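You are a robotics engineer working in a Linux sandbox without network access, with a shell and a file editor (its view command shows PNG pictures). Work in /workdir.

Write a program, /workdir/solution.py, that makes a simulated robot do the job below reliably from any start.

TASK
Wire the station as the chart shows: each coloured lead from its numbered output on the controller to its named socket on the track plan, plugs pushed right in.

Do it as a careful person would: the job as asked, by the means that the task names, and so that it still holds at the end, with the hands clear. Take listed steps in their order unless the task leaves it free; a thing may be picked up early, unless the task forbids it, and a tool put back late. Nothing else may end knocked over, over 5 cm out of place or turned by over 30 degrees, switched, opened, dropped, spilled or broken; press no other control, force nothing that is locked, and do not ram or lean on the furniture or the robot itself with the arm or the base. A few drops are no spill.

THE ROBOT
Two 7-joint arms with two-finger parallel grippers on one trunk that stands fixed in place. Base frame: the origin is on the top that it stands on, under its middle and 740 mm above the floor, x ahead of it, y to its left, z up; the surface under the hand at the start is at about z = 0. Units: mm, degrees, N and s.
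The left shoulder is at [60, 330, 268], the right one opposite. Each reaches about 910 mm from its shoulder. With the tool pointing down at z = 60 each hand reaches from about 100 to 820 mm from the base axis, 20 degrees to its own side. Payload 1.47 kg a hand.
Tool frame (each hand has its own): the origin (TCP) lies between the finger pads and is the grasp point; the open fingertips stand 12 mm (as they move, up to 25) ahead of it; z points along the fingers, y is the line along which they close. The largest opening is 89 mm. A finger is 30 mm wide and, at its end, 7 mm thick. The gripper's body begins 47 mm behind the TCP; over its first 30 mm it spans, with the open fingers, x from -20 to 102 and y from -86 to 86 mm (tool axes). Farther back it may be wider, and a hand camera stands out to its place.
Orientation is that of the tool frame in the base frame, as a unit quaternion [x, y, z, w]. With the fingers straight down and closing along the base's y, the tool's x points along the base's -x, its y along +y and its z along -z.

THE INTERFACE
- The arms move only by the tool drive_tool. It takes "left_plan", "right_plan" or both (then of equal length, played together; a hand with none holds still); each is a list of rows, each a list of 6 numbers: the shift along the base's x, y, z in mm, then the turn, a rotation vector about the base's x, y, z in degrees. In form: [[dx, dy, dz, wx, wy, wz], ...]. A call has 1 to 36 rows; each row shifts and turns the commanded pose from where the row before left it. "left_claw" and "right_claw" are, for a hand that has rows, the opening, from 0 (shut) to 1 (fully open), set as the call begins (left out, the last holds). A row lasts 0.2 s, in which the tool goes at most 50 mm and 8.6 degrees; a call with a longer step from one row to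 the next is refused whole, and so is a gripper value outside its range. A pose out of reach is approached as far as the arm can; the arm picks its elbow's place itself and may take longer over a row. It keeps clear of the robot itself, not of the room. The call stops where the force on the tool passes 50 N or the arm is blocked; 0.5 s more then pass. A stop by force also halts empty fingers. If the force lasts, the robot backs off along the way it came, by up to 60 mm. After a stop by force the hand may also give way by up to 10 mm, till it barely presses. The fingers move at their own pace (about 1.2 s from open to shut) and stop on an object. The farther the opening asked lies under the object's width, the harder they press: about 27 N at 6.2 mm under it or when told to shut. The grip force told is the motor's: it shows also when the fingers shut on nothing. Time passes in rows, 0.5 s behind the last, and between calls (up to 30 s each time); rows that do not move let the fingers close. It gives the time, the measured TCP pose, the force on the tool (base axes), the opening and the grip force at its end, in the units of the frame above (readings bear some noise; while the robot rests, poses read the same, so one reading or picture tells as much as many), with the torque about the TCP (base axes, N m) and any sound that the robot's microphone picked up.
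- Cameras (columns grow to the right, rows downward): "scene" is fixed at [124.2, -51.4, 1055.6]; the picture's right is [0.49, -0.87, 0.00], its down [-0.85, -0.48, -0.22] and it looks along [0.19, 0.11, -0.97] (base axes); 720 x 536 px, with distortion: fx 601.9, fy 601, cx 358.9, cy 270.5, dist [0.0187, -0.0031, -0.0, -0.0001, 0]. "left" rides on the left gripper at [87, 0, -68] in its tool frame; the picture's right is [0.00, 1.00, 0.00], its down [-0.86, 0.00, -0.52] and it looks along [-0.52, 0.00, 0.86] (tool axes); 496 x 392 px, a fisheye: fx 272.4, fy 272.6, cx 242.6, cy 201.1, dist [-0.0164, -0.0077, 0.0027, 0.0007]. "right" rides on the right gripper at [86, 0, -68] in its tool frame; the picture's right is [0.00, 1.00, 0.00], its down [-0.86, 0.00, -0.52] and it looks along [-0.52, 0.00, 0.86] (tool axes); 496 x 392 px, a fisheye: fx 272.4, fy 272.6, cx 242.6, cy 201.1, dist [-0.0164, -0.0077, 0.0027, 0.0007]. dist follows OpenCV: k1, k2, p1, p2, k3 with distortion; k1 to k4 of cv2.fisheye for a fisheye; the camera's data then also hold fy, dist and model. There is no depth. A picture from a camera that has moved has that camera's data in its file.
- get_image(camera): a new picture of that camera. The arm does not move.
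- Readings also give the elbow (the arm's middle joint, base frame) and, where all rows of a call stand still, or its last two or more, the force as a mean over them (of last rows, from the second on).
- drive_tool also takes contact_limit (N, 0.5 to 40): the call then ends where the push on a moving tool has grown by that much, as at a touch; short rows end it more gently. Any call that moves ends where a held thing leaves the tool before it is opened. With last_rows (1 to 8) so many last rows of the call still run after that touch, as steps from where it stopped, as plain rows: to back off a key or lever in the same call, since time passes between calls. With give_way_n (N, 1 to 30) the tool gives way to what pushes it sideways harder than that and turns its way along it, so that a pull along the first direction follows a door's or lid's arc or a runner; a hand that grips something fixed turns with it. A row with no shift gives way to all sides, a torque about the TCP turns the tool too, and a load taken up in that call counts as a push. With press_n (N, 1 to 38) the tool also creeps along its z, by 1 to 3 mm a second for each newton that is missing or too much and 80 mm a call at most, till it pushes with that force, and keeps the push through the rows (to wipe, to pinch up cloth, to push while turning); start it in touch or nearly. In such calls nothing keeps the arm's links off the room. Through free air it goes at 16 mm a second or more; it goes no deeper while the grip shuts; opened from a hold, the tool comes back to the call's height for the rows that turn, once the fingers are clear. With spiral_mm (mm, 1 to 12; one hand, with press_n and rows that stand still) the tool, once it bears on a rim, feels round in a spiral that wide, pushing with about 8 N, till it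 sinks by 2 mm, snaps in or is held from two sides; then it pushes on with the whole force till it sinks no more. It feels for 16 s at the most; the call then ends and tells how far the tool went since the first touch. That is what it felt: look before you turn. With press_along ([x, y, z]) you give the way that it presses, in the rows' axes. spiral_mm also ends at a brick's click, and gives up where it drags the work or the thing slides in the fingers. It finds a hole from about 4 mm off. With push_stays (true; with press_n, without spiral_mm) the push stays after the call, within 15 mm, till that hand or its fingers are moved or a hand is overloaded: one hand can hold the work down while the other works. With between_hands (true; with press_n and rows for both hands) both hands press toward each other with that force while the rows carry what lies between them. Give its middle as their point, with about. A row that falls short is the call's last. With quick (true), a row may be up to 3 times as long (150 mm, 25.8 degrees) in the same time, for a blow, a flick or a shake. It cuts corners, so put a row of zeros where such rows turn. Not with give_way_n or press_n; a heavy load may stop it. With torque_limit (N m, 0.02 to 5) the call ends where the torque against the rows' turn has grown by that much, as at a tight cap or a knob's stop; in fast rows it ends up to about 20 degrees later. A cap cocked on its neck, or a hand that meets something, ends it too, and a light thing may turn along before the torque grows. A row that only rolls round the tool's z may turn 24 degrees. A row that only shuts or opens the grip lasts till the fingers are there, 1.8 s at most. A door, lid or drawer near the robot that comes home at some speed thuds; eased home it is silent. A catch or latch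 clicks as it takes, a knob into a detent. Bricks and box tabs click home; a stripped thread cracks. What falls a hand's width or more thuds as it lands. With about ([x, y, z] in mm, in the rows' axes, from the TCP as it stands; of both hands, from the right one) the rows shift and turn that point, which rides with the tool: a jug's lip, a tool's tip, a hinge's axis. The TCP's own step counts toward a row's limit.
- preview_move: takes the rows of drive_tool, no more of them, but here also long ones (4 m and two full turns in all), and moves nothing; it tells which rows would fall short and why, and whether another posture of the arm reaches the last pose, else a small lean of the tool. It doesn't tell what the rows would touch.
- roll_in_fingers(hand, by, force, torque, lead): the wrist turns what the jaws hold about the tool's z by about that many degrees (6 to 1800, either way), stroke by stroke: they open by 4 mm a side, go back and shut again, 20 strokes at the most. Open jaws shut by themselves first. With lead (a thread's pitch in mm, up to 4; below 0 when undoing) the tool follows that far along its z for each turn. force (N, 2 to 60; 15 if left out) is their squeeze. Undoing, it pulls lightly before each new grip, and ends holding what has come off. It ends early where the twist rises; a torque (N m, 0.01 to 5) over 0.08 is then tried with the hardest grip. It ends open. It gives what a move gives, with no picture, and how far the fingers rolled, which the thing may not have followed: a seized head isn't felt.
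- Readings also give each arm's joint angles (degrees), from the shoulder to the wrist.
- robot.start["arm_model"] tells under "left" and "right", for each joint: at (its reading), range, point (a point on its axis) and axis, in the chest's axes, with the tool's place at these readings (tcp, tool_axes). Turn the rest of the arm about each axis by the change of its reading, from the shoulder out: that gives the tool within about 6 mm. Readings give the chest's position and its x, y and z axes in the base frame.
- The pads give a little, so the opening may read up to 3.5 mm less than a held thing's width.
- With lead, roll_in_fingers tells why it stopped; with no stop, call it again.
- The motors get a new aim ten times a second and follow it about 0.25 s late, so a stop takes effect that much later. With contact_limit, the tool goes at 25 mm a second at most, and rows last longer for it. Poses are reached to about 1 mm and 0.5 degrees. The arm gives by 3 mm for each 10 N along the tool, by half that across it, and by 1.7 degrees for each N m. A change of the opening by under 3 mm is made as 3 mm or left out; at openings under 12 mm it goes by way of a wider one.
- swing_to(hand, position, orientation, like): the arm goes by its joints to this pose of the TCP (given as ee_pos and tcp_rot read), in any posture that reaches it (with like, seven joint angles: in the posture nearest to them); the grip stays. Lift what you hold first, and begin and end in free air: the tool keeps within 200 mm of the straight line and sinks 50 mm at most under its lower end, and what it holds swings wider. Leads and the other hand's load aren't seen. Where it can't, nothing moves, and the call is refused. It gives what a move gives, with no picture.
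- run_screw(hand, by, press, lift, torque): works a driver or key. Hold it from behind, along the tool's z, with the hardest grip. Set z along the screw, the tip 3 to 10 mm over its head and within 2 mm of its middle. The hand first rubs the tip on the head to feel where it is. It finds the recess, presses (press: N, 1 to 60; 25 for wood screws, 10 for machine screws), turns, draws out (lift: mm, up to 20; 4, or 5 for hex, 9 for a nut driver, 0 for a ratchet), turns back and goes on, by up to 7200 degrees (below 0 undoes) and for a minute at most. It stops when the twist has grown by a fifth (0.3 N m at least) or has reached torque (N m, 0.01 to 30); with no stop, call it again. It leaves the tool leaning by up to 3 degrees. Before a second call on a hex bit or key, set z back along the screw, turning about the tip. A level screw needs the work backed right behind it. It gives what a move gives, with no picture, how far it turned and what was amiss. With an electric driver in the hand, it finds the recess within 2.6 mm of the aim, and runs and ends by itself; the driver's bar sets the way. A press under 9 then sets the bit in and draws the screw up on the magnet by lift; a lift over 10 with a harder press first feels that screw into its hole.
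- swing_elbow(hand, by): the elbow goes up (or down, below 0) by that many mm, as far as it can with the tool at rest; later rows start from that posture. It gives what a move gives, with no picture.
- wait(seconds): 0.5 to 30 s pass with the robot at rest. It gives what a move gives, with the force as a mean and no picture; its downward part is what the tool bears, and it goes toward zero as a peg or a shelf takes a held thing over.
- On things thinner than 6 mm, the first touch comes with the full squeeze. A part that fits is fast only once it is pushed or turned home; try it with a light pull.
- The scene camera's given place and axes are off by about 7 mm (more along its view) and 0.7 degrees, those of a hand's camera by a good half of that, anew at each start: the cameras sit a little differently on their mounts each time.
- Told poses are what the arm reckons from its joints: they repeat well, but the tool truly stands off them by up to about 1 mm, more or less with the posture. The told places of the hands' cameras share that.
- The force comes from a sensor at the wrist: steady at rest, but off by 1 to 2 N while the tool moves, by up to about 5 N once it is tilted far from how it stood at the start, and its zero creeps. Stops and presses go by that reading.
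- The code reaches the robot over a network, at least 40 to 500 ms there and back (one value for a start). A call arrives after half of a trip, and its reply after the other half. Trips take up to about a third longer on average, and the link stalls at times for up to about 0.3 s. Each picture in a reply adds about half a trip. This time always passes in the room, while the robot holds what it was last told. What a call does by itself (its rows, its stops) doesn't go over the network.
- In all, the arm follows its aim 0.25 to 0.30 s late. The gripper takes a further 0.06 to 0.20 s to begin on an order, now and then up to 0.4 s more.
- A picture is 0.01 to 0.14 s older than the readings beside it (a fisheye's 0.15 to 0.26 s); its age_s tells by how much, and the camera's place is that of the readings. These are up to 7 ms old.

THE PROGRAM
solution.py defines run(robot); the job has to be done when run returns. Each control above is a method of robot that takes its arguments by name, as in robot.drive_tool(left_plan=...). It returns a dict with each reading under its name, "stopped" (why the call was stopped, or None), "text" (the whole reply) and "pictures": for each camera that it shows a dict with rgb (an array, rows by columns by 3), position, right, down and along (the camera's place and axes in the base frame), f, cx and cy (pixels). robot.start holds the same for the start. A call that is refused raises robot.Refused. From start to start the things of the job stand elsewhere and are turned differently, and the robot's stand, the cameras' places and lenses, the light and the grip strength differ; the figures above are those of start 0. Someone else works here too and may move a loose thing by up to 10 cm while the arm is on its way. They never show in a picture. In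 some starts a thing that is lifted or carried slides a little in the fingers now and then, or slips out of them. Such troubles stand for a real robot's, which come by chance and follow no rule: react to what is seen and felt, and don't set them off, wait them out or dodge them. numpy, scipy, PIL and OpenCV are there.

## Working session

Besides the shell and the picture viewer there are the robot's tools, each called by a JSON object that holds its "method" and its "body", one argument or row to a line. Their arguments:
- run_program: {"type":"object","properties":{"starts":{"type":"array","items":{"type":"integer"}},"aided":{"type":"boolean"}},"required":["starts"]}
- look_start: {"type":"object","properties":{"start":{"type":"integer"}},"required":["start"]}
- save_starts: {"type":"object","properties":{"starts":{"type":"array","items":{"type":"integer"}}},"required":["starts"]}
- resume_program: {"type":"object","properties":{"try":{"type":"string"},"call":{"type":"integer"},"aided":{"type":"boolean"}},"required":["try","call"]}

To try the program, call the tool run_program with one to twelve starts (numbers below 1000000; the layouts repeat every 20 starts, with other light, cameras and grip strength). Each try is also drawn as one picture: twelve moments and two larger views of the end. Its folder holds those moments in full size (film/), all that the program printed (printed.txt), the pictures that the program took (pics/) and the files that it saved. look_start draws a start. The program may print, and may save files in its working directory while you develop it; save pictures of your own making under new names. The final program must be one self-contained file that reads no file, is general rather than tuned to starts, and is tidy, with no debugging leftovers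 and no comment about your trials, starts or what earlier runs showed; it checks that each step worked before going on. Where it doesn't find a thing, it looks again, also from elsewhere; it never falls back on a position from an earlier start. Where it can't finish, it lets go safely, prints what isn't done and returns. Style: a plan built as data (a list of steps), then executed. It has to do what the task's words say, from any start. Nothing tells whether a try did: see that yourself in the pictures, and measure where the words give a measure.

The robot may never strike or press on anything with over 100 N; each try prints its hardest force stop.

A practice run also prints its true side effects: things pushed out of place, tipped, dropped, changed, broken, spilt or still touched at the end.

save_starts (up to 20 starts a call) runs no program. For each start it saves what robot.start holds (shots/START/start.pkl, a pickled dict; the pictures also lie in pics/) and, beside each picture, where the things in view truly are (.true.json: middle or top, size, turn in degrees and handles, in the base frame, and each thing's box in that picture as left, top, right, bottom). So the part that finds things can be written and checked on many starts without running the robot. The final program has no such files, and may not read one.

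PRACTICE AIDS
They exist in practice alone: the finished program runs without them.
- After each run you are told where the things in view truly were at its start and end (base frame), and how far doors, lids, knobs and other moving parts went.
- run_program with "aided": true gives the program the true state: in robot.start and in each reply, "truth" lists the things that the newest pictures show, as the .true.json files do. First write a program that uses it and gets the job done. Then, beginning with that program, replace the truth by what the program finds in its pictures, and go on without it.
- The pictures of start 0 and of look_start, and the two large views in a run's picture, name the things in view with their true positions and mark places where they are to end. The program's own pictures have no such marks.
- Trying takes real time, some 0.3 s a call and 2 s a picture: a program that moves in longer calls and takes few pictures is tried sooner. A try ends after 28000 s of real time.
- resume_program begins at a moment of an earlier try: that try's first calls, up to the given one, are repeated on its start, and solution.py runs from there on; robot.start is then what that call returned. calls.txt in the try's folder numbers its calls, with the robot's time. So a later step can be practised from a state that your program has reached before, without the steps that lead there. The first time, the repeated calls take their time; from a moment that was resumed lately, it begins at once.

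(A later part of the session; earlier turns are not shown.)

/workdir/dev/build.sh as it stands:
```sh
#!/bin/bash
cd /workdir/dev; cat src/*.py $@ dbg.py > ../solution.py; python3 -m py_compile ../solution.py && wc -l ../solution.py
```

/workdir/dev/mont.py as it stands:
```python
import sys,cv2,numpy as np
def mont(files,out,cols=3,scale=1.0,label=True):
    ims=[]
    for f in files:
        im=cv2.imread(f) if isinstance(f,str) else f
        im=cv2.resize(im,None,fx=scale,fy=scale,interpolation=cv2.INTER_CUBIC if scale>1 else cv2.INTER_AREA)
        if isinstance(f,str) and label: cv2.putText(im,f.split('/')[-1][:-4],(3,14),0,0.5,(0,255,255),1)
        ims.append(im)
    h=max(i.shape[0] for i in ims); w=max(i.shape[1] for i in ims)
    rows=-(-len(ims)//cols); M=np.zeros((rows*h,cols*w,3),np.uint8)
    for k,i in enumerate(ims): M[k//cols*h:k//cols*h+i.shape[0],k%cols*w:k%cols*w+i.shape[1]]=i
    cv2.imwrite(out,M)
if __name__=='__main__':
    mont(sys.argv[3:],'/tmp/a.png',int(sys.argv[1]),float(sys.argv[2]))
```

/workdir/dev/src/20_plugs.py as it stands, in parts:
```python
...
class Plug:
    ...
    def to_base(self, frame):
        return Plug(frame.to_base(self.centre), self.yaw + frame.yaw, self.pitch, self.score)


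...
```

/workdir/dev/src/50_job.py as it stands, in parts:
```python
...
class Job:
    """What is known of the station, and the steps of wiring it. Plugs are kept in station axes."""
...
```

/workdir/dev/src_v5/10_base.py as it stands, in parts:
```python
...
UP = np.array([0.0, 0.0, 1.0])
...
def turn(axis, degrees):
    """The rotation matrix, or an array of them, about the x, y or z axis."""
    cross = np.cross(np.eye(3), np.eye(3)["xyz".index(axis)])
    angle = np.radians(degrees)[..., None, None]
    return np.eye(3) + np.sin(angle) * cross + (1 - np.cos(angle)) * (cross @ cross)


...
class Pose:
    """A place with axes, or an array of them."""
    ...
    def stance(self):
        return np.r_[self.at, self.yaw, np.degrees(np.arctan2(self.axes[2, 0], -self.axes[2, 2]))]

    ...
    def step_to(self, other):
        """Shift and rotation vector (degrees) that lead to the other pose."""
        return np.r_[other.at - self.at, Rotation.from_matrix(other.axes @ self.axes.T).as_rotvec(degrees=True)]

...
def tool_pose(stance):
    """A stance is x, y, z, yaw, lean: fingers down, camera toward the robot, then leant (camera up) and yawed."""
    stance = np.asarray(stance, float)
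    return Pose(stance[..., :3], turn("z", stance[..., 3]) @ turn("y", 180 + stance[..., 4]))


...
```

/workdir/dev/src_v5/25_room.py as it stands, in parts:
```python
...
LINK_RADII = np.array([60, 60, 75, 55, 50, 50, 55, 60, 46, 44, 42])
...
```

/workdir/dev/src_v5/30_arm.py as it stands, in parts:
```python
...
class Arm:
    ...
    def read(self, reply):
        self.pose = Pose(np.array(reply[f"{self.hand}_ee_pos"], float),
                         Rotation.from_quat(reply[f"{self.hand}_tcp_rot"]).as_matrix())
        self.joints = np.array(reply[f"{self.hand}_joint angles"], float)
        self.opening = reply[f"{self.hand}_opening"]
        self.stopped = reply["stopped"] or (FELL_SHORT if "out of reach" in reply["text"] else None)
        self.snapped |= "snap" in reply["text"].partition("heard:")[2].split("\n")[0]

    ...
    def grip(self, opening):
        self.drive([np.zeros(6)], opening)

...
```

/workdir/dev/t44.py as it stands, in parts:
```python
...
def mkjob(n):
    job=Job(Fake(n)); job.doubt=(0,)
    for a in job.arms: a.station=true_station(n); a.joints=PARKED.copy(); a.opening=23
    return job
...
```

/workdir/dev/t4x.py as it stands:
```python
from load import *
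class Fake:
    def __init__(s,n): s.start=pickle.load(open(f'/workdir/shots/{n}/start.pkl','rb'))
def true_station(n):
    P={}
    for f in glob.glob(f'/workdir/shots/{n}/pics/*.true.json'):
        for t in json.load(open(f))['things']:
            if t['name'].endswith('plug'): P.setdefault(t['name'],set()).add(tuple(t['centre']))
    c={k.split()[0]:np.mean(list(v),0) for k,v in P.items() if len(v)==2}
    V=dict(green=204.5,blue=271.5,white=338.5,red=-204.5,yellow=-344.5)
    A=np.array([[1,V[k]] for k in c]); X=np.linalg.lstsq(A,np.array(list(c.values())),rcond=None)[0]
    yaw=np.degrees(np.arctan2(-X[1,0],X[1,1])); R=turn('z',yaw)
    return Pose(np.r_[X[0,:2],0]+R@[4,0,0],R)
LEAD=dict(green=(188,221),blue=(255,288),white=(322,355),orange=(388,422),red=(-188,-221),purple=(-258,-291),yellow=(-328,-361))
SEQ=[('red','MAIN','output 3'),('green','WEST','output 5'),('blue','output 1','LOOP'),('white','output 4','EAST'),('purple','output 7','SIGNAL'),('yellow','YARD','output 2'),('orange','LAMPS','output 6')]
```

```bash
cd /workdir/runs; grep -v '^   \.' 028_start87/trace.txt | grep -v '    push\|hop' | cut -c1-160 | sed -n '150,220p'; grep -h -B1 "meet the robot" 0*/trace.txt | grep -o ' [lr] n=.* J \[[^]]*\]' | sed 's/ {.*}//; s/err.*op/op/' | sort | uniq | head -70
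```

```text
l 0.88 s30 k10 | l 1.10 s35 k0 | l 1.16 s25 k20 | l 1.47 s20 k20
  close look [-0.2 -1.3  0. ] -0.1 0.79
      text: left hand out of reach, approached as far as the arm can: row 1 (row 1: the arm would meet the robot's body; short by 27.0 mm and 0.0 degrees) left 
      text: left hand out of reach, approached as far as the arm can: row 2 (row 2: the arm would meet the robot's body; short by 8.0 mm and 0.0 degrees) left j
      text: left hand out of reach, approached as far as the arm can: row 1 (row 1: the arm would meet the robot's body; short by 3.0 mm and 0.0 degrees) left j
      text: left joints allow a turn about the tool's z of: [0.0, -10.0] stops so far: 9
TROUBLE the fingers met something over the plug
== white EAST
SWING the left arm refuses a move: it found no way there; nothing moved [74, -84, -53, 167, -39, 99, -116] None
SWING the left arm refuses a move: it found no way there; nothing moved [74, -84, -53, 167, -39, 99, -116] None
SWING the left arm refuses a move: it found no way there; nothing moved [74, -84, -53, 167, -39, 99, -116] None
SWING the left arm refuses a move: it found no way there; nothing moved [74, -84, -53, 167, -39, 99, -116] None
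SWING the left arm refuses a move: it found no way there; nothing moved [74, -84, -53, 167, -39, 99, -116] None
SWING the left arm refuses a move: it found no way there; nothing moved [74, -84, -53, 167, -39, 99, -116] None
SWING the left arm refuses a move: it found no way there; nothing moved [74, -84, -53, 167, -39, 99, -116] None
SWING the left arm refuses a move: it found no way there; nothing moved [74, -84, -53, 167, -39, 99, -116] None
SWING the left arm refuses a move: it found no way there; nothing moved [74, -84, -53, 167, -39, 99, -116] None
SWING the left arm refuses a move: it found no way there; nothing moved [74, -84, -53, 167, -39, 99, -116] None
SWING the left arm refuses a move: it found no way there; nothing moved [74, -84, -53, 167, -39, 99, -116] None
  plug? white 2 [-25.5 273.   18.1] yaw 289.9 pitch -24.7  0.72 0.59


TROUBLE no hand can take the white plug where it lies
== white EAST
  plug? white 2 [-25.8 273.3  17.4] yaw 293.9 pitch 2.2  0.90 0.74
l 1.43 s35 k10 | l 1.85 s25 k10 | l 2.12 s42 k0 | l 2.29 s20 k20
  close look [-0.3 -1.8  0. ] -1.6 0.79
      text: left hand out of reach, approached as far as the arm can: row 1 (row 1: the arm would meet the robot's body; short by 27.0 mm and 1.0 degrees) left 
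      text: left hand out of reach, approached as far as the arm can: row 2 (row 2: the arm would meet the robot's body; short by 6.0 mm and 0.0 degrees) left j
      text: left hand out of reach, approached as far as the arm can: row 1 (row 1: the arm would meet the robot's body; short by 3.0 mm and 0.0 degrees) left j
      text: left joints allow a turn about the tool's z of: [10.0, 0.0] stops so far: 10
TROUBLE the fingers met something over the plug
== white EAST
SWING the left arm refuses a move: it found no way there; nothing moved [73, -83, -53, 167, -39, 98, -116] None
SWING the left arm refuses a move: it found no way there; nothing moved [73, -83, -53, 167, -39, 98, -116] None
SWING the left arm refuses a move: it found no way there; nothing moved [73, -83, -53, 167, -39, 98, -116] None
  plug? white 2 [-25.7 272.8  18.4] yaw 291.2 pitch -15.2  0.86 0.77
l 2.62 s25 k20 | l 2.63 s42 k0 | l 3.00 s35 k10 | l 3.33 s30 k20
  close look [-0.4 -1.2  0. ] 0.9 0.81
      text: left hand out of reach, approached as far as the arm can: row 1 (row 1: the arm would meet the robot's body; short by 26.0 mm and 1.0 degrees) left 
      text: left hand out of reach, approached as far as the arm can: row 2 (row 2: the arm would meet the robot's body; short by 7.0 mm and 0.0 degrees) left j
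      text: left joints allow a turn about the tool's z of: [10.0, 0.0] stops so far: 11
TROUBLE the fingers met something over the plug
== white EAST
  plug? white 2 [-26.  273.5  17.4] yaw 291.8 pitch -5.6  0.80 0.58
l 3.17 s42 k0 | l 3.49 s35 k10 | l 3.84 s30 k20 | l 4.02 s25 k20
  close look [-0.6 -0.7  0. ] 0.5 0.80
      text: left hand out of reach, approached as far as the arm can: row 1 (row 1: the arm would meet the robot's body; short by 27.0 mm and 0.0 degrees) left 
      text: left hand out of reach, approached as far as the arm can: row 2 (row 2: the arm would meet the robot's body; short by 8.0 mm and 0.0 degrees) left j
      text: left joints allow a turn about the tool's z of: [0.0, 0.0] stops so far: 12
TROUBLE the fingers met something over the plug
== white EAST
  plug? white 2 [-25.8 273.2  16.3] yaw 292.3 pitch 4.6  0.76 0.58
l 3.51 s20 k20 | l 3.95 s30 k10 | l 4.12 s35 k0 | l 4.18 s25 k20
  close look [ 0.  -1.7  0. ] -0.1 0.82
      text: left hand out of reach, approached as far as the arm can: row 1 (row 1: the arm would meet the robot's body; short by 29.0 mm and 0.0 degrees) left 
      text: left hand out of reach, approached as far as the arm can: row 2 (row 2: the arm would meet the robot's body; short by 9.0 mm and 0.0 degrees) left j
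      text: left joints allow a turn about the tool's z of: [0.0, -20.0] stops so far: 13
TROUBLE the fingers met something over the plug
  fits {'MAIN': '0.35', 'output 3': '0.65', 'LAMPS': '0.60', 'output 6': '0.49', 'YARD': '0.59', 'output 2': '0.69', 'WEST': '0.23', 'output 5': '0.64', 'output
  seated? {'MAIN': -0.5, 'output 3': 0.0, 'LAMPS': 0.5, 'output 6': 0.0, 'YARD': -0.5, 'output 2': 0.5, 'WEST': 0.5, 'output 5': 0.0, 'output 1': -0.5, 'LOOP': 
== white EAST
  plug? white 2 [-25.3 273.4  16.6] yaw 290.6 pitch 0.5  0.65 0.49
  plug? white 2 [-25.7 273.5  17.6] yaw 291.5 pitch 0.0  0.89 0.76
  plug? white 2 [-25.8 272.9  16.9] yaw 292.7 pitch 2.4  0.82 0.65
l 0.96 s35 k10 | l 1.19 s30 k10 | l 1.36 s25 k20 | l 1.68 s42 k0
  close look [-0.3 -0.6  0. ] -0.7 0.77
      text: left hand out of reach, approached as far as the arm can: row 1 (row 1: the arm would meet the robot's body; short by 26.0 mm and 1.0 degrees) left 
      text: left hand out of reach, approached as far as the arm can: row 2 (row 2: the arm would meet the robot's body; short by 8.0 mm and 0.0 degrees) left j
      text: left joints allow a turn about the tool's z of: [0.0, 0.0] stops so far: 14
TROUBLE the fingers met something over the plug
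 l n=1  at 165.3 311.7 114.2 op 22.0 J [108, -50, -64, 163, -39, 104, -162]
 l n=1  at 166.8 310.7 113.4 op 22.0 J [110, -48, -67, 161, -38, 103, -162]
 l n=1  at 168.1 312.9 112.2 op 24.8 J [117, -54, -79, 157, -39, 109, -152]
 l n=1  at 168.1 313.1 113.4 op 24.8 J [124, -64, -85, 153, -41, 117, -143]
 l n=1  at 169.6 312.6 112.5 op 24.8 J [123, -63, -86, 152, -40, 116, -143]
 l n=1  at 169.6 316.7 111.8 op 28.1 J [123, -47, -91, 151, -34, 107, -152]
 l n=1  at 169.9 312.3 110.7 op 24.8 J [120, -51, -82, 155, -38, 107, -152]
 l n=1  at 170.1 312.2 112.5 op 24.8 J [122, -49, -85, 153, -37, 108, -152]
 l n=1  at 170.2 314.8 110.5 op 28.1 J [121, -48, -88, 152, -35, 107, -152]
 l n=1  at 170.4 311.9 111.2 op 24.8 J [118, -52, -82, 155, -38, 108, -152]
 l n=1  at 171.2 312.1 112.7 op 24.8 J [119, -59, -83, 154, -40, 112, -147]
 l n=1  at 171.7 315.1 111.8 op 28.1 J [129, -48, -98, 147, -33, 109, -150]
 l n=1  at 172.2 314.3 108.4 op 28.1 J [126, -47, -96, 148, -33, 107, -151]
 l n=1  at 172.9 313.1 108.0 op 28.1 J [129, -46, -98, 148, -33, 108, -151]
 l n=1  at 179.5 311.1 85.0 op 30.8 J [133, -53, -108, 142, -35, 108, -146]
 l n=2  at 166.8 308.8 104.9 op 22.0 J [115, -45, -72, 160, -38, 101, -161]
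 l n=2  at 166.9 309.0 114.6 op 22.0 J [114, -46, -70, 160, -37, 103, -161]
 l n=2  at 168.0 312.6 106.9 op 24.8 J [118, -54, -80, 157, -40, 108, -152]
 l n=2  at 168.1 313.1 108.4 op 24.8 J [124, -64, -86, 153, -42, 116, -143]
 l n=2  at 169.8 315.7 108.2 op 28.1 J [124, -47, -92, 151, -35, 107, -152]
 l n=2  at 170.2 312.5 104.0 op 24.8 J [124, -63, -88, 152, -42, 114, -143]
 l n=2  at 170.3 312.3 103.3 op 24.8 J [123, -49, -87, 154, -38, 106, -152]
 l n=2  at 171.0 311.1 102.6 op 24.8 J [120, -59, -85, 154, -41, 111, -147]
 l n=2  at 172.9 313.7 100.3 op 28.1 J [128, -47, -98, 148, -34, 106, -150]
 l n=3  at 165.4 311.7 114.2 op 44.8 J [109, -50, -64, 163, -39, 104, -162]
 l n=7 at 165.5 311.7 109.2 op 22.0 J [109, -50, -65, 163, -40, 102, -162]
 l n=7 at 166.7 308.8 104.9 op 22.0 J [115, -45, -72, 160, -38, 101, -161]
 l n=7 at 167.3 310.3 106.4 op 22.0 J [111, -47, -69, 162, -39, 101, -162]
 l n=7 at 167.9 312.6 106.8 op 24.8 J [118, -54, -80, 157, -40, 108, -152]
 l n=7 at 168.0 313.1 108.4 op 24.8 J [124, -64, -86, 153, -42, 116, -143]
 l n=7 at 169.9 315.6 108.2 op 28.1 J [124, -47, -92, 151, -35, 107, -152]
 l n=7 at 170.0 311.6 103.9 op 24.8 J [119, -52, -84, 155, -39, 106, -152]
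 l n=7 at 170.1 312.2 104.3 op 24.8 J [121, -50, -84, 155, -39, 106, -152]
 l n=7 at 170.2 312.6 104.0 op 24.8 J [124, -63, -88, 152, -42, 114, -143]
 l n=7 at 170.3 312.3 104.5 op 24.8 J [123, -49, -87, 154, -38, 106, -152]
 l n=7 at 170.3 314.7 105.4 op 28.1 J [122, -48, -90, 152, -36, 106, -152]
 l n=7 at 170.9 311.2 102.6 op 24.8 J [120, -59, -85, 154, -41, 111, -147]
 l n=7 at 171.6 314.4 103.1 op 28.1 J [131, -48, -101, 147, -34, 108, -149]
 l n=7 at 172.9 313.6 100.2 op 28.1 J [128, -47, -98, 148, -34, 106, -150]
 l n=7 at 173.0 312.4 99.2 op 28.1 J [131, -47, -100, 147, -34, 106, -151]
 r n=31 at 189.1 -198.0 154.8 op 11.9 J [-52, 97, 111, 145, -43, 118, -101]
```

```bash
cd /workdir/runs; n=$(grep -n '== white EAST' 028_start87/trace.txt | tail -1 | cut -d: -f1); sed -n "$n,\$p" 028_start87/trace.txt | cut -c1-190 | head -70; sed -n '/l 1.18 s30/,/TROUBLE/p' 028_start87/trace.txt | head -24 | cut -c1-420
```

```text
== white EAST
   .791 t2055 l swing at 238.0 214.6 141.9 J [83, -59, -54, 160, -33, 79, -118] off 1.9 
   .793 l look #151
   .794 t2059 l swing at 312.6 346.7 142.4 J [59, -55, -63, 152, -37, 78, -121] off 1.6 
   .796 l look #152
  plug? white 2 [ 15.4 199.3  16.6] yaw 16.8 pitch 6.6  0.87 0.67
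   .797 t2063 l swing at 306.6 195.7 141.7 J [86, -50, -63, 152, -32, 67, -99] off 1.8 
   .799 l look #153
   .800 t2066 l swing at 277.9 287.3 142.0 J [67, -54, -55, 156, -34, 80, -136] off 1.4 
   .802 l look #154
  plug? white 2 [ 15.6 199.   20. ] yaw 16.7 pitch 1.9  0.92 0.78
r 1.27 s42 k-10 | r 2.12 s35 k-10 | l 2.19 s25 k10 | l 2.69 s30 k0
   .803 t2072 l swing at 372.5 485.0 300.3 J [49, -39, -55, 120, -29, 94, -131] off 1.2 
   .804 t2074 r swing at 363.7 -358.1 291.1 J [46, -13, -41, 116, -13, 103, -123] off 2.0 
   .805 t2076 r swing at 323.2 -233.5 224.0 J [51, 13, -34, 111, 4, 113, -114] off 3.2 
   .806 t2077 r swing at 340.3 28.1 167.7 J [53, 36, -10, 80, 15, 107, -119] off 0.3 
   .807 t2080 r swing at 219.9 255.7 154.9 J [53, 60, 16, 48, 26, 101, -123] off 1.9 
   .808 t2082 r n=3  at 220.1 256.1 96.7 err 0.8 -0.2 -0.0/0.1 F 0.4 0.3 -0.5 op 45.2 J [53, 63, 16, 51, 25, 95, -127] 
   .810 r look #155
  close look [-0.3  0.3  0. ] 0.7 0.67
   .811 t2085 r n=1  at 218.6 256.8 87.4 err -0.4 0.0 0.7/0.2 F 0.5 0.0 -0.5 op 25.2 J [53, 64, 16, 50, 24, 95, -127] 
   .812 t2087 r n=4 {'contact_limit': 5} at 219.1 256.8 56.7 err 0.1 0.0 1.0/0.2 F 0.7 0.3 -0.1 op 24.8 J [54, 67, 16, 50, 24, 93, -129] 
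   .813 t2088 r n=2  at 219.2 256.5 55.3 err 0.4 -0.3 0.5/0.2 F 0.6 0.3 -0.1 op 24.8 J [54, 67, 16, 50, 24, 93, -129] 
   .814 t2090 r n=9 {'contact_limit': 3.5} at 218.8 257.2 40.7 err -0.2 0.4 2.0/0.2 F 0.5 -0.3 2.4 op 24.8 J [54, 69, 16, 49, 23, 92, -129] 
  down to [-0.2  0.4 -1. ]  0.1
   .815 t2092 r n=1  at 219.2 257.6 40.7 err 0.2 0.8 2.0/0.3 F 0.6 -0.6 3.9 op 12.4 J [54, 69, 16, 49, 23, 92, -129] 
   .817 r look #156
  carry yaw -75 cost 0.99 best -75
   .818 t2110 r n=34 {'contact_limit': 15} at 291.7 -9.4 155.7 err -0.2 -0.5 0.7/0.2 F -0.3 0.4 0.2 op 12.4 J [68, 17, 0, 111, -23, 88, -28] 
   .820 r look #157
  socket [2.4 0.1 0. ]
   .821 t2115 r n=10 {'contact_limit': 8} at 291.8 -9.7 88.0 err -0.5 0.3 1.3/0.2 F -0.4 0.3 1.3 op 12.4 J [70, 24, -2, 114, -24, 79, -26] 
   .822 t2116 r n=2  at 292.5 -10.6 86.1 err -0.2 -0.3 0.7/0.2 F -0.5 0.4 1.1 op 12.4 J [70, 24, -2, 114, -24, 79, -26] 
  hop (0, 0)
   .823 t2118 r n=26 {'contact_limit': 3.5} at 292.7 -9.2 79.8 err -0.0 1.1 30.1/0.2 F 0.5 1.8 1.5 op 12.0 J [70, 25, -2, 114, -24, 78, -25] stopped in row 7 (right hand): the force on the t
    push 3.5 short 8.1 [-0.7  0.6] 
   .824 t2121 r n=22 {'contact_limit': 9} at 292.9 -9.0 76.2 err 0.2 0.2 26.5/0.0 F 0.1 2.2 1.7 op 12.0 J [70, 25, -2, 114, -24, 78, -25] stopped in row 7 (right hand): the force on the tool
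    push 9 short 4.5 [-0.8  0.9] 
   .825 t2124 r n=20 {'contact_limit': 16} at 292.5 -8.6 70.7 err -0.4 0.4 21.0/0.4 F -0.1 1.9 1.1 op 12.0 J [70, 26, -2, 113, -24, 78, -24] stopped in row 11 (right hand): the force on the 
    push 16 short -1.0 [-1.3  0.6] SNAP
   .826 t2126 r n=16 {'contact_limit': 25} at 292.4 -8.7 70.7 err -0.1 -0.1 21.0/0.3 F -0.1 1.8 1.7 op 12.0 J [69, 26, -2, 114, -24, 78, -24] stopped in row 9 (right hand): the force on the 
    push 25 short -1.0 [-1.2  0.5] SNAP
   .827 t2127 r n=1  at 292.2 -9.9 70.8 err -0.2 -1.2 0.1/0.0 F -0.5 0.8 2.5 op 22.8 J [69, 26, -2, 114, -24, 77, -24] 
   .828 t2130 r n=5 {'contact_limit': 6} at 285.0 15.6 100.4 err -0.5 -1.7 0.1/0.6 F -0.3 -0.8 1.0 op 23.2 J [70, 26, -1, 108, -22, 84, -25] 
   .829 t2133 r n=6 {'contact_limit': 6} at 285.0 15.6 155.0 err -0.5 -1.7 -0.0/0.6 F -0.2 -0.6 0.9 op 23.2 J [70, 21, 0, 105, -22, 90, -28] 
   .831 r look #158
   .832 t2136 r swing at 273.0 -230.0 227.7 J [74, -12, -32, 130, -16, 103, -77] off 3.1 
   .833 t2138 r swing at 371.7 -485.4 301.3 J [49, -39, -54, 120, -29, 94, -131] off 1.3 
   .834 t2140 l swing at 484.4 592.2 260.9 J [44, -38, -66, 133, -61, 46, -115] off 2.0 
   .835 t2142 l swing at 502.6 499.4 258.9 J [42, -44, -79, 146, -94, 2, -100] off 2.7 
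   .836 t2145 l swing at 335.2 216.2 174.8 J [58, -1, -65, 137, -144, -54, -122] off 0.7 
   .838 l look #159
   .839 t2148 l swing at 287.4 197.0 191.7 J [29, -16, -35, 149, -144, -50, -108] off 1.5 
   .840 t2150 l swing at 252.0 206.7 175.0 J [3, -31, -8, 161, -145, -44, -93] off 0.6 
   .842 l look #160
   .843 t2153 l swing at 184.8 123.2 175.2 J [-5, -68, 39, 165, -126, -55, -38] off 2.2 
   .845 l look #161
   .846 t2156 l swing at 184.7 95.2 175.2 J [-21, -85, 58, 149, -123, -71, 5] off 3.1 
   .848 l look #162
   .849 t2160 l swing at 323.6 69.4 431.5 J [-4, -72, 24, 156, -98, -22, -23] off 1.0 
   .850 t2162 l swing at 435.0 344.9 387.1 J [11, -60, -9, 162, -72, 26, -49] off 0.8 
   .851 t2165 l swing at 372.1 485.4 300.2 J [49, -39, -55, 120, -29, 94, -131] off 1.1 
   .852 t2167 r swing at 484.7 -560.0 265.6 J [47, -37, -63, 131, -54, 54, -125] off 0.6 
   .853 t2168 r swing at 533.2 -502.9 259.8 J [46, -36, -72, 142, -81, 14, -118] off 0.6 
   .854 t2171 r swing at 334.4 -105.2 175.3 J [52, 1, -39, 133, -137, -47, -107] off 0.5 
   .856 r look #163
   .857 t2174 r swing at 251.0 -96.1 175.3 J [37, -24, -5, 152, -151, -30, -56] off 0.8 
   .859 r look #164
   .860 t2177 r swing at 222.9 -44.1 220.8 J [16, -35, 28, 147, -142, -35, -32] off 0.8 
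   .861 t2179 r swing at 184.0 -12.3 175.2 J [-4, -46, 61, 143, -134, -40, -8] off 0.7 
l 1.18 s30 k10 | l 1.21 s25 k20 | l 1.40 s35 k0 | l 1.70 s20 k20
   .22 t751 l swing at 212.8 351.7 198.7 J [102, -75, -56, 151, -39, 131, -136] off 0.4 
   .23 t752 l swing at 168.0 312.4 155.0 J [121, -65, -76, 152, -34, 122, -142] off 0.3 
   .24 t754 l n=3  at 168.5 312.9 122.5 err -0.0 -0.2 26.9/0.2 F -0.5 -0.8 0.6 op 44.8 J [123, -64, -83, 153, -40, 118, -143] stopped in row 3 (left hand): the arm was blocked (arm near the robot's body); the command
   .26 l look #6
  close look [-0.7 -1.4  0. ] -0.2 0.66
   .27 t757 l n=1  at 168.1 313.1 113.4 err 0.3 1.4 27.8/0.3 F -0.5 -0.8 0.9 op 24.8 J [124, -64, -85, 153, -41, 117, -143] the arm fell short
      text: left hand out of reach, approached as far as the arm can: row 1 (row 1: the arm would meet the robot's body; short by 28.0 mm and 0.0 degrees) left joints allow a turn about the tool's z of: [70.0, -360.0] stops so far: 1
   .28 t758 l n=7 {'contact_limit': 5} at 168.0 313.1 108.4 err 0.2 1.4 53.8/0.4 F -0.5 -1.1 0.8 op 24.8 J [124, -64, -86, 153, -42, 116, -143] the arm fell short
      text: left hand out of reach, approached as far as the arm can: row 1 (row 1: the arm would meet the robot's body; short by 3.0 mm and 0.0 degrees) left joints allow a turn about the tool's z of: [0.0, -30.0] stops so far: 1
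   .29 t758 l n=2  at 168.1 313.1 108.4 err 0.3 1.4 3.0/0.2 F -0.6 -1.0 0.9 op 24.8 J [124, -64, -86, 153, -42, 116, -143] the arm fell short
      text: left hand out of reach, approached as far as the arm can: row 1 (row 1: the arm would meet the robot's body; short by 3.0 mm and 0.0 degrees) left joints allow a turn about the tool's z of: [0.0, -30.0] stops so far: 1
   .31 t766 l n=39 {'contact_limit': 3.5} at 168.1 313.1 108.4 err 0.3 1.4 70.8/0.3 F -0.5 -1.0 0.8 op 24.8 J [124, -64, -86, 153, -42, 116, -143] the arm fell short
      text: left joints allow a turn about the tool's z of: [0.0, -30.0] stops so far: 1
   .32 t767 l n=1  at 168.1 313.1 108.4 err 0.0 0.0 0.0/0.0 F -0.7 -0.9 0.8 op 24.8 J [124, -64, -86, 153, -42, 116, -143] 
   .33 t770 l n=5 {'contact_limit': 6} at 184.3 283.0 130.2 err -0.4 -1.0 -0.1/0.2 F -0.5 -0.7 0.7 op 24.8 J [131, -63, -85, 147, -37, 117, -143] 
   .34 t772 l n=3 {'contact_limit': 6} at 183.9 283.3 154.2 err -0.8 -0.7 -0.8/0.2 F -0.7 -0.7 0.7 op 24.8 J [129, -62, -80, 146, -34, 120, -143] 
   .36 l look #7
TROUBLE the fingers met something over the plug
```

```bash
cd /workdir/dev; cat > t46.py <<'E'
from t44 import *
job=mkjob(7)
rows=[]
for f in sorted(glob.glob('/workdir/runs/0[12]*/trace.txt')):
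    L=open(f).read().split('\n')
    for l,nx in zip(L,L[1:]):
        m=re.search(r' ([lr]) n=.* at (\S+) (\S+) (\S+) err.* op (\S+) J (\[[^]]*\])',l)
        if m: rows.append((m[1],np.array(eval(m[6]),float),float(m[5]),("meet the robot" in nx or "near the robot" in l),f[14:26],np.array([float(m[k]) for k in (2,3,4)])))
print(len(rows))
for arm in job.arms:
    R=[r for r in rows if r[0]==arm.hand[0]]
    J=np.array([r[1] for r in R]); bad=np.array([r[3] for r in R]); op=np.array([r[2] for r in R])
    tool,links=arm.chain.links(J)
    tool=Pose(np.array([r[5] for r in R]),tool.axes)
    col=arm.chain.points[0]
    ends = np.concatenate([links[..., 6:, :], tool.to_base([(0, 0, -85), (0, 0, -15), (90, 0, -78)])], -2)
    column = col - np.outer([0, 80, 160, 230], UP)
    trunk = np.concatenate([links[..., :2, :], np.broadcast_to(column, J.shape[:-1] + (4, 3))], -2)
    apart = np.linalg.norm(ends[..., None, :] - trunk[..., None, :, :], axis=-1).min(-1)
    own=(apart - 65 - np.r_[LINK_RADII[6:], 55, 35, 28])
    print(arm.hand,col, 'bad',bad.sum())
    side=np.concatenate([tool.to_base([(0,s*y,z) for s in(-1,1)])[:,:,None] for y,z in((86,-60),(60,-60),(50,-20))],2)
    d=np.linalg.norm(side[...,:2]-col[:2],axis=-1).min(1)
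    for i in np.nonzero(bad)[0][::3]: print(' bad',R[i][4],own[i].round(),d[i].round(),op[i],tool.at[i],tool[i].stance[3:].round())
    good=np.nonzero(~bad&np.array(['028' not in r[4] for r in R]))[0]
    for i in good[np.argsort(own[good].min(1))[:5]]: print(' ok ',R[i][4],own[i].round(),d[i].round(),op[i],tool.at[i],tool[i].stance[3:].round())
    for i in good[np.argsort(d[good,0])[:5]]: print(' ok2',R[i][4],own[i].round(),d[i].round(),op[i],tool.at[i],tool[i].stance[3:].round())
E
python3 t46.py; python3 -c "
import pickle;s=pickle.load(open('/workdir/shots/7/start.pkl','rb'));print(s['arm_model']['left'])"
```

```text
12817
left [ 60.  330.  268.1] bad 54
 bad 028_start87/ [123. 153. 177. 145. 110.  45.  20.  30.] [119. 122.  92.] 44.8 [168.5 312.9 122.5] [-60.  57.]
 bad 028_start87/ [123. 153. 180. 146. 111.  47.  18.  32.] [119. 122.  93.] 24.8 [168.1 313.1 108.4] [-60.  57.]
 bad 028_start87/ [130. 163. 196. 157. 120.  58.  21.  44.] [133. 134. 101.] 28.1 [169.9 315.6 108.2] [-52.  62.]
 bad 028_start87/ [108. 133. 165. 134. 100.  44.  18.  29.] [117. 119.  92.] 24.8 [168.1 312.9 112.2] [-60.  54.]
 bad 028_start87/ [130. 163. 195. 160. 123.  55.  24.  39.] [135. 135. 103.] 44.8 [170.8 315.3 125.1] [-50.  60.]
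 bad 028_start87/ [ 87. 102. 139. 110.  85.  28.  14.  17.] [ 96. 101.  79.] 44.8 [165.4 311.7 114.2] [-71.  47.]
 bad 028_start87/ [116. 143. 176. 144. 109.  48.  21.  32.] [122. 125.  96.] 44.8 [170.  312.3 116.3] [-58.  56.]
 bad 028_start87/ [123. 153. 184. 150. 115.  49.  22.  35.] [125. 127.  97.] 44.8 [169.9 312.8 123.8] [-57.  58.]
 bad 028_start87/ [119. 148. 184. 147. 112.  53.  21.  36.] [125. 127.  97.] 24.8 [170.3 312.3 103.3] [-57.  58.]
 bad 028_start87/ [ 98. 118. 157. 128.  97.  38.  16.  23.] [106. 111.  86.] 22.0 [166.7 308.8 104.9] [-68.  50.]
 bad 028_start87/ [141. 178. 210. 169. 133.  63.  24.  51.] [143. 143. 108.] 28.1 [172.2 314.3 108.4] [-47.  64.]
 bad 028_start87/ [126. 158. 184. 151. 116.  49.  22.  33.] [125. 127.  98.] 44.8 [170.3 312.5 119.5] [-57.  57.]
 bad 028_start87/ [126. 158. 187. 151. 117.  52.  20.  34.] [125. 127.  97.] 24.8 [170.2 312.5 104. ] [-57.  57.]
 bad 028_start87/ [119. 148. 179. 146. 111.  52.  21.  33.] [126. 128.  99.] 24.8 [170.9 311.2 102.6] [-57.  55.]
 bad 028_start87/ [141. 178. 207. 166. 129.  64.  25.  54.] [142. 143. 108.] 28.1 [172.9 313.1 108. ] [-49.  67.]
 bad 028_start87/ [ 94. 112. 150. 121.  94.  33.  16.  21.] [103. 107.  84.] 22.0 [166.8 310.7 113.4] [-68.  48.]
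 bad 028_start87/ [144. 182. 211. 171. 133.  63.  24.  54.] [141. 141. 106.] 28.1 [171.7 315.1 111.8] [-48.  67.]
 bad 028_start87/ [116. 143. 176. 144. 109.  50.  21.  35.] [124. 127.  97.] 24.8 [170.4 311.9 111.2] [-57.  55.]
 ok  027_start97/ [ 32.  35.  78.  97. 123. 144. 200. 114.] [248. 254. 279.] 22.7 [352.2 233.9 104.2] [-43. -35.]
 ok  011_start7/t [137. 173. 210. 172. 137.  68.  34.  51.] [148. 149. 116.] 44.7 [182.6 323.4  92.2] [-42.  61.]
 ok  017_start47/ [151. 189. 220. 181. 145.  70.  34.  58.] [150. 150. 116.] 44.9 [182.6 323.3  92.9] [-42.  65.]
 ok  011_start7/t [141. 178. 214. 175. 140.  69.  34.  51.] [149. 149. 117.] 44.7 [183.1 323.9  92.3] [-42.  61.]
 ok  011_start7/t [161. 198. 211. 172. 136.  69.  34.  55.] [148. 149. 116.] 21.9 [183.7 323.2  37.3] [-43.  61.]
 ok2 011_start7/t [105. 128. 161. 135. 106.  57.  39.  41.] [113. 123. 104.] 44.7 [189.5 297.5  94.4] [-75.  48.]
 ok2 011_start7/t [105. 128. 161. 135. 106.  57.  39.  41.] [113. 123. 104.] 22.8 [189.6 297.1  94.5] [-75.  48.]
 ok2 011_start7/t [105. 128. 161. 135. 106.  55.  38.  40.] [114. 123. 103.] 22.8 [189.1 301.3  96.2] [-73.  47.]
 ok2 011_start7/t [105. 128. 161. 134. 105.  56.  38.  42.] [115. 124. 104.] 44.7 [189.1 301.4  96.2] [-72.  48.]
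 ok2 011_start7/t [108. 133. 166. 139. 112.  57.  40.  41.] [116. 125. 106.] 22.8 [190.2 297.9  98.7] [-73.  46.]
right [  60.  -330.   268.1] bad 1
 bad 016_start34/ [151. 189. 220. 188. 161. 112.  93.  60.] [211. 208. 187.] 11.9 [ 189.1 -198.   154.8] [28. 32.]
 ok  020_start78/ [  8.   9.  56.  75.  89. 107. 161.  98.] [189. 201. 229.] 12.5 [ 225.4 -118.8   76.6] [ 14. -42.]
 ok  020_start78/ [  8.   9.  57.  75.  89. 106. 161.  97.] [189. 201. 229.] 12.0 [ 225.3 -119.2   76.7] [ 15. -43.]
 ok  020_start78/ [  8.   9.  56.  75.  89. 106. 160.  95.] [190. 201. 229.] 12.0 [ 225.  -119.8   76.9] [ 16. -42.]
 ok  020_start78/ [  8.   9.  55.  74.  88. 106. 160.  94.] [191. 202. 230.] 12.0 [ 225.1 -119.6   76.9] [ 17. -42.]
 ok  022_start78/ [  8.   9.  57.  75.  89. 109. 162.  97.] [192. 204. 232.] 12.0 [ 227.7 -118.6   78.8] [ 15. -42.]
 ok2 017_start54/ [ 79.  92. 162. 147. 135. 101. 106. 163.] [136. 158. 159.] 22.8 [ 169.5 -157.9   81. ] [-44. -35.]
 ok2 017_start54/ [ 83.  97. 165. 147. 137. 100. 106. 164.] [137. 159. 159.] 12.0 [ 168.8 -157.9   96.4] [-45. -34.]
 ok2 017_start54/ [ 79.  92. 162. 147. 133. 103. 107. 164.] [137. 160. 159.] 12.0 [ 169.9 -157.5   81.5] [-44. -35.]
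 ok2 017_start54/ [ 98. 117. 176. 152. 134. 103. 108. 165.] [138. 160. 159.] 12.0 [ 167.7 -156.   155. ] [-44. -35.]
 ok2 017_start54/ [ 79.  92. 161. 146. 134. 102. 107. 165.] [138. 160. 160.] 12.0 [ 170.3 -157.8   86.6] [-45. -34.]
{'at': [-79.06, -14.81, -1.29, 124.47, -0.35, 70.27, 99.83], 'range': [[-175.0, 175.0], [-116.0, 118.0], [-175.0, 175.0], [-3.0, 181.0], [-175.0, 175.0], [-95.0, 178.0], [-175.0, 175.0]], 'point': [[60.0, 330.0, 0.0], [60.0, 330.0, 0.0], [45.8, 256.5, 283.3], [54.3, 306.5, 296.7], [113.2, 650.1, 254.5], [113.2, 650.1, 254.5], [126.2, 725.1, 157.5]], 'axis': [[0.0, 0.0, -1.0], [-0.9818, 0.1898, 0.0], [0.0485, 0.251, -0.9668], [-0.9857, 0.1684, -0.0058], [-0.1605, -0.9279, 0.3365], [-0.9854, 0.1704, 0.0], [-0.0002, -0.0011, 1.0]], 'slides': [False, False, False, False, False, False, False], 'tcp': [126.2, 725.3, 7.7], 'tool_axes': [[-1.0, -0.0002, -0.0002], [-0.0002, 1.0, 0.0011], [0.0002, 0.0011, -1.0]]}
```

```bash
cd /workdir/dev; cat > t47.py <<'E'
from load import *
rows=[]
for f in sorted(glob.glob('/workdir/runs/0[12]*/trace.txt')):
    if f[14:17] in ('028',): continue
    T=open(f).read()
    m=re.search(r'station \[\s*(\S+)\s+(\S+)\s+(\S+)\s*\] (\S+)',T)
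    if not m: continue
    S=Pose(np.array([float(m[k]) for k in (1,2,3)]),turn('z',float(m[4])))
    seen=set()
    for part in T.split('\n== ')[1:]:
        head=part.split('\n')[0]; c=head.split()[0]
        if c=='press': continue
        ps=re.findall(r'plug\? \w+ \d \[(.*)\] yaw (\S+) pitch (\S+)\s+(\S+) (\S+)',part.split('close look')[0])
        ps=[p for p in ps if float(p[3])+float(p[4])>1.35]
        for p in ps[-1:]:
            at=np.array([float(x) for x in p[0].split()]); b=S.to_base(at)
            d=min(np.linalg.norm(b[:2]-[60,s*330]) for s in(1,-1))
            rows.append((d,f[14:26],head,c in seen,at.round(),b.round(),p[1]))
        seen.add(c)
rows.sort(key=lambda r:r[0]); print(len(rows))
for r in [r for r in rows if r[3]][:16]: print(r)
print()
for r in [r for r in rows if not r[3]][:8]: print(r)
E
python3 t47.py | sed 's/np.float64//; s/array//g'
```

```text
818
((53.77610718661306), '017_start57/', 'white EAST', True, ([-194.,  280.,   54.]), ([ 71., 383.,  54.]), '321.1')
((98.87644286583183), '027_start87/', 'white EAST', True, ([-26., 275.,  16.]), ([159., 330.,  16.]), '289.8')
((99.1751924530543), '027_start87/', 'white EAST', True, ([-26., 275.,  17.]), ([159., 330.,  17.]), '290.2')
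((99.1751924530543), '027_start87/', 'white EAST', True, ([-26., 275.,  16.]), ([159., 330.,  17.]), '289.4')
((99.27497878552836), '027_start87/', 'white EAST', True, ([-26., 274.,  17.]), ([159., 330.,  18.]), '290.5')
((99.27550615395738), '027_start87/', 'white EAST', True, ([-26., 275.,  17.]), ([159., 330.,  17.]), '288.7')
((99.27776961958337), '027_start87/', 'white EAST', True, ([-26., 275.,  16.]), ([159., 331.,  16.]), '289.8')
((99.37485432947913), '027_start87/', 'white EAST', True, ([-26., 274.,  17.]), ([159., 330.,  17.]), '289.7')
((99.37591985057799), '027_start87/', 'white EAST', True, ([-26., 275.,  17.]), ([159., 330.,  17.]), '291.0')
((99.57486613812081), '027_start87/', 'white EAST', True, ([-26., 274.,  18.]), ([160., 330.,  18.]), '290.2')
((99.57643164709198), '027_start87/', 'white EAST', True, ([-26., 275.,  18.]), ([160., 330.,  18.]), '291.1')
((99.8758083895575), '027_start87/', 'white EAST', True, ([-25., 274.,  19.]), ([160., 329.,  19.]), '290.7')
((108.35716206475804), '017_start54/', 'purple SIGNAL', True, ([ -15., -286.,   18.]), ([ 168., -331.,   19.]), '42.9')
((108.56140940123262), '017_start47/', 'blue LOOP', True, ([-16., 282.,  18.]), ([168., 337.,  18.]), '317.8')
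((109.32299825233899), '027_start87/', 'blue LOOP', True, ([-16., 282.,  18.]), ([169., 337.,  18.]), '317.4')
((109.49988103593668), '027_start94/', 'purple SIGNAL', True, ([ -15., -285.,   18.]), ([ 169., -330.,   19.]), '43.0')

((118.76895079103026), '017_start54/', 'orange LAMPS', False, ([ -7., 386.,  18.]), ([178., 341.,  19.]), '-0.6')
((119.35616060613242), '027_start94/', 'white output 4', False, ([ -7., 356.,  20.]), ([178., 310.,  20.]), '-0.3')
((119.60398109646437), '017_start54/', 'white output 4', False, ([ -7., 355.,  20.]), ([178., 310.,  20.]), '-0.6')
((119.7454878526986), '016_start34/', 'white output 4', False, ([ -6., 355.,  20.]), ([178., 310.,  20.]), '-0.5')
((119.97893899644102), '027_start87/', 'blue output 1', False, ([ -7., 255.,  18.]), ([178., 311.,  18.]), '0.2')
((119.99529968881035), '017_start47/', 'yellow YARD', False, ([  -6., -361.,   17.]), ([ 178., -307.,   18.]), '-0.4')
((120.15923275412571), '017_start47/', 'blue output 1', False, ([ -6., 256.,  18.]), ([179., 310.,  18.]), '0.1')
((120.46080108393436), '027_start87/', 'yellow YARD', False, ([  -6., -361.,   17.]), ([ 178., -306.,   17.]), '-0.1')
```

```bash
cd /workdir/dev; for r in 017_start54:'purple SIGNAL' 027_start87:'blue LOOP' 027_start94:'purple SIGNAL'; do sed -n "/== ${r#*:}/,/down to/p" /workdir/runs/${r%%:*}/trace.txt | grep -v 'swing\|look #' | head -12| cut -c1-170; done
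cat > h_probe.py <<'E'
import re
def run(robot):
    job = Job(robot); arm = job.arms[0]
    def probe(yaw, lean, z, y=330, claw=None):
        a = tool_pose([300, y, 200, yaw, lean]); b = tool_pose([300, y, z, yaw, lean])
        rows = [arm.aim.step_to(a).tolist(), a.step_to(b).tolist(), [-250, 0, 0, 0, 0, 0]]
        t = robot.preview_move(left_plan=rows)
        return t if isinstance(t, str) else t['text']
    arm.grip(24)
    for yaw, lean in ((0, 60), (-30, 60), (-60, 57), (-70, 48), (0, 0), (-60, 0), (30, 60)):
        for z in (38, 75, 110, 150):
            print(yaw, lean, z, re.sub(r'\s+', ' ', probe(yaw, lean, z))[:260])
E
./build.sh h_probe.py
```

```text
== purple SIGNAL
  plug? purple 2 [ -14.2 -284.4   17. ] yaw 42.5 pitch 0.8  1.00 0.86
  plug? purple 2 [ -15.1 -286.1   18.5] yaw 42.9 pitch -1.5  1.00 0.86
r 0.39 s25 k0 | r 0.46 s30 k0 | r 0.48 s35 k0 | r 0.70 s20 k0
   .355 t693 r n=3  at 183.1 -318.3 92.4 err 0.4 -0.4 0.1/0.2 F 0.4 1.0 -0.7 op 44.8 J [122, -80, -98, 142, -43, 126, -128] 
  close look [0.2 2.1 0. ] -0.2 0.87
   .358 t696 r n=1  at 183.2 -316.1 82.1 err 0.3 -0.3 -0.2/0.2 F 0.1 1.1 -1.0 op 22.0 J [123, -81, -99, 142, -44, 125, -128] 
   .359 t698 r n=4 {'contact_limit': 5} at 183.4 -315.8 51.5 err 0.5 -0.0 0.2/0.2 F 0.3 0.8 -0.7 op 22.0 J [124, -82, -104, 141, -50, 123, -129] 
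   .360 t702 r n=10 {'contact_limit': 3.5} at 183.4 -316.0 36.7 err 0.5 -0.2 2.4/0.2 F 0.4 1.0 0.2 op 22.0 J [125, -83, -106, 140, -52, 122, -130] stopped in row 10 (righ
  down to [ 0.5 -0.2 -0.6] touched 0.4
== blue LOOP
  plug? blue 2 [-16.2 281.5  18. ] yaw 317.5 pitch -2.2  1.00 0.87
  plug? blue 2 [-16.2 281.7  17.7] yaw 317.4 pitch -0.6  1.00 0.86
l 0.50 s25 k0 | l 0.59 s30 k0 | l 0.81 s35 k0 | l 0.92 s20 k0
   .242 t450 l n=3  at 183.3 324.0 92.2 err -0.5 0.5 -0.2/0.4 F -0.8 -0.9 0.9 op 44.8 J [125, -53, -101, 145, -37, 109, -148] 
  close look [-0.3 -1.1  0. ] 0.8 0.86
   .245 t453 l n=1  at 183.7 322.8 82.3 err -0.0 0.2 -0.1/0.4 F -0.3 -0.6 0.5 op 22.0 J [126, -53, -104, 145, -38, 108, -147] 
   .246 t455 l n=4 {'contact_limit': 5} at 183.6 323.5 50.9 err -0.1 0.9 -0.5/0.4 F -0.4 -0.6 0.5 op 22.0 J [130, -56, -110, 144, -43, 105, -146] 
   .247 t456 l n=2  at 183.7 322.2 51.2 err -0.2 0.5 -0.7/0.4 F -0.6 -0.7 0.6 op 22.0 J [130, -56, -110, 144, -42, 105, -146] 
   .248 t459 l n=10 {'contact_limit': 3.5} at 183.9 322.4 35.9 err 0.2 -0.2 1.5/0.4 F -0.1 -0.8 1.6 op 22.0 J [132, -58, -113, 143, -45, 104, -145] stopped in row 10 (lef
  down to [ 0.2 -0.2 -1.5] touched -0.4
== purple SIGNAL
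  plug? purple 2 [ -14.7 -284.9   19.1] yaw 43.0 pitch -1.3  1.00 0.85
SWING the right arm refuses a move: it found no way there; nothing moved [79, -92, -57, 165, -44, 106, -111] None
SWING the right arm refuses a move: it found no way there; nothing moved [79, -92, -57, 165, -44, 106, -111] None
SWING the right arm refuses a move: it found no way there; nothing moved [79, -92, -57, 165, -44, 106, -111] None
SWING the right arm refuses a move: it found no way there; nothing moved [79, -92, -57, 165, -44, 106, -111] None
SWING the right arm refuses a move: it found no way there; nothing moved [79, -92, -57, 165, -44, 106, -111] None
SWING the right arm refuses a move: it found no way there; nothing moved [79, -92, -57, 165, -44, 106, -111] None
SWING the right arm refuses a move: it found no way there; nothing moved [79, -92, -57, 165, -44, 106, -111] None
SWING the right arm refuses a move: it found no way there; nothing moved [79, -92, -57, 165, -44, 106, -111] None
  plug? purple 2 [ -15.4 -285.2   18.5] yaw 43.0 pitch -2.7  1.00 0.86
l 0.85 s30 k-20 | l 0.93 s35 k-20 | r 0.97 s25 k0 | r 0.98 s30 k0
1491 ../solution.py
```

{"method": "run_program", "body": {
  "starts": [7]
}}

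```text
start 7: the program ran to its end; ended at 15 s after 29 calls; force stops 0; side effects: none; picture: runs/029_start7/film.png
truly, at the start (base frame, mm): red lead middle [288.0, -150.0, 14.0]; red plug middle [178.0, -134.0, 18.0], turned 90.0 degrees; red plug middle [178.0, -166.0, 18.0], turned 90.0 degrees; blue lead middle [288.0, 327.0, 14.0]; blue plug middle [178.0, 343.0, 18.0], turned 90.0 degrees; blue plug middle [178.0, 311.0, 18.0], turned 90.0 degrees; yellow lead middle [289.0, -290.0, 14.0]; yellow plug middle [178.0, -274.0, 18.0], turned 90.0 degrees; yellow plug middle [178.0, -306.0, 18.0], turned 90.0 degrees; green lead middle [288.0, 260.0, 14.0]; green plug middle [178.0, 276.0, 18.0], turned 90.0 degrees; green plug middle [178.0, 243.0, 18.0], turned 90.0 degrees; white lead middle [288.0, 394.0, 14.0]; white plug middle [178.0, 410.0, 18.0], turned 90.0 degrees; white plug middle [178.0, 377.0, 18.0], turned 90.0 degrees; purple lead middle [289.0, -220.0, 14.0]
truly, at the end (base frame, mm): red lead middle [288.0, -150.0, 14.0]; red plug middle [178.0, -134.0, 18.0], turned 90.0 degrees; red plug middle [178.0, -166.0, 18.0], turned 90.0 degrees; blue lead middle [288.0, 327.0, 14.0]; blue plug middle [178.0, 343.0, 18.0], turned 90.0 degrees; blue plug middle [178.0, 311.0, 18.0], turned 90.0 degrees; yellow lead middle [289.0, -290.0, 14.0]; yellow plug middle [178.0, -274.0, 18.0], turned 90.0 degrees; yellow plug middle [178.0, -306.0, 18.0], turned 90.0 degrees; green lead middle [288.0, 260.0, 14.0]; green plug middle [178.0, 276.0, 18.0], turned 90.0 degrees; green plug middle [178.0, 243.0, 18.0], turned 90.0 degrees; white lead middle [288.0, 394.0, 14.0]; white plug middle [178.0, 410.0, 18.0], turned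 90.0 degrees; white plug middle [178.0, 377.0, 18.0], turned 90.0 degrees; purple lead middle [289.0, -220.0, 14.0]
osture reaches the last pose from here)
-70 48 110 left hand would fall short: row 3 (row 3: the arm would meet the robot's body; short by 117.0 mm and 0.0 degrees; no clear posture reaches the last pose from here)
-70 48 150 left hand would fall short: row 3 (row 3: the arm would meet the robot's body; short by 114.0 mm and 0.0 degrees; no clear posture reaches the last pose from here)
0 0 38 left hand would fall short: row 3 (row 3: the arm would meet the robot's body; short by 225.0 mm and 0.0 degrees; no clear posture reaches the last pose from here)
0 0 75 left hand would fall short: row 3 (row 3: the arm would meet the robot's body; short by 211.0 mm and 0.0 degrees; no clear posture reaches the last pose from here)
0 0 110 left hand would fall short: row 3 (row 3: the arm would meet the robot's body; short by 190.0 mm and 0.0 degrees; no clear posture reaches the last pose from here)
0 0 150 left hand would fall short: row 3 (row 3: the arm would meet the robot's body; short by 180.0 mm and 0.0 degrees; no clear posture reaches the last pose from here)
-60 0 38 left hand would fall short: row 3 (row 3: the arm would meet the robot's body; short by 200.0 mm and 0.0 degrees; no clear posture reaches the last pose from here)
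-60 0 75 left hand would fall short: row 3 (row 3: joint 2, 4 at its end (1 is at the shoulder); short by 167.0 mm and 0.0 degrees; no clear posture reaches the last pose from here)
-60 0 110 left hand would fall short: row 3 (row 3: joint 2, 4 at its end (1 is at the shoulder); short by 139.0 mm and 0.0 degrees; no clear posture reaches the last pose from here)
-60 0 150 left hand would fall short: row 3 (row 3: the arm would meet the robot's body; short by 136.0 mm and 0.0 degrees; no clear posture reaches the last pose from here)
30 60 38 left hand would fall short: row 3 (row 3: the arm would meet the robot's body; short by 130.0 mm and 0.0 degrees; no clear posture reaches the last pose from here)
30 60 75 left hand would fall short: row 3 (row 3: the arm would meet the robot's body; short by 130.0 mm and 0.0 degrees; no clear posture reaches the last pose from here)
30 60 110 left hand would fall short: row 3 (row 3: the arm would meet the robot's body; short by 130.0 mm and 0.0 degrees; no clear posture reaches the last pose from here)
30 60 150 left hand would fall short: row 3 (row 3: the arm would meet the robot's body; short by 148.0 mm and 0.0 degrees; no clear posture reaches the last pose from here)
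cpu 0 t 2 calls 1
```

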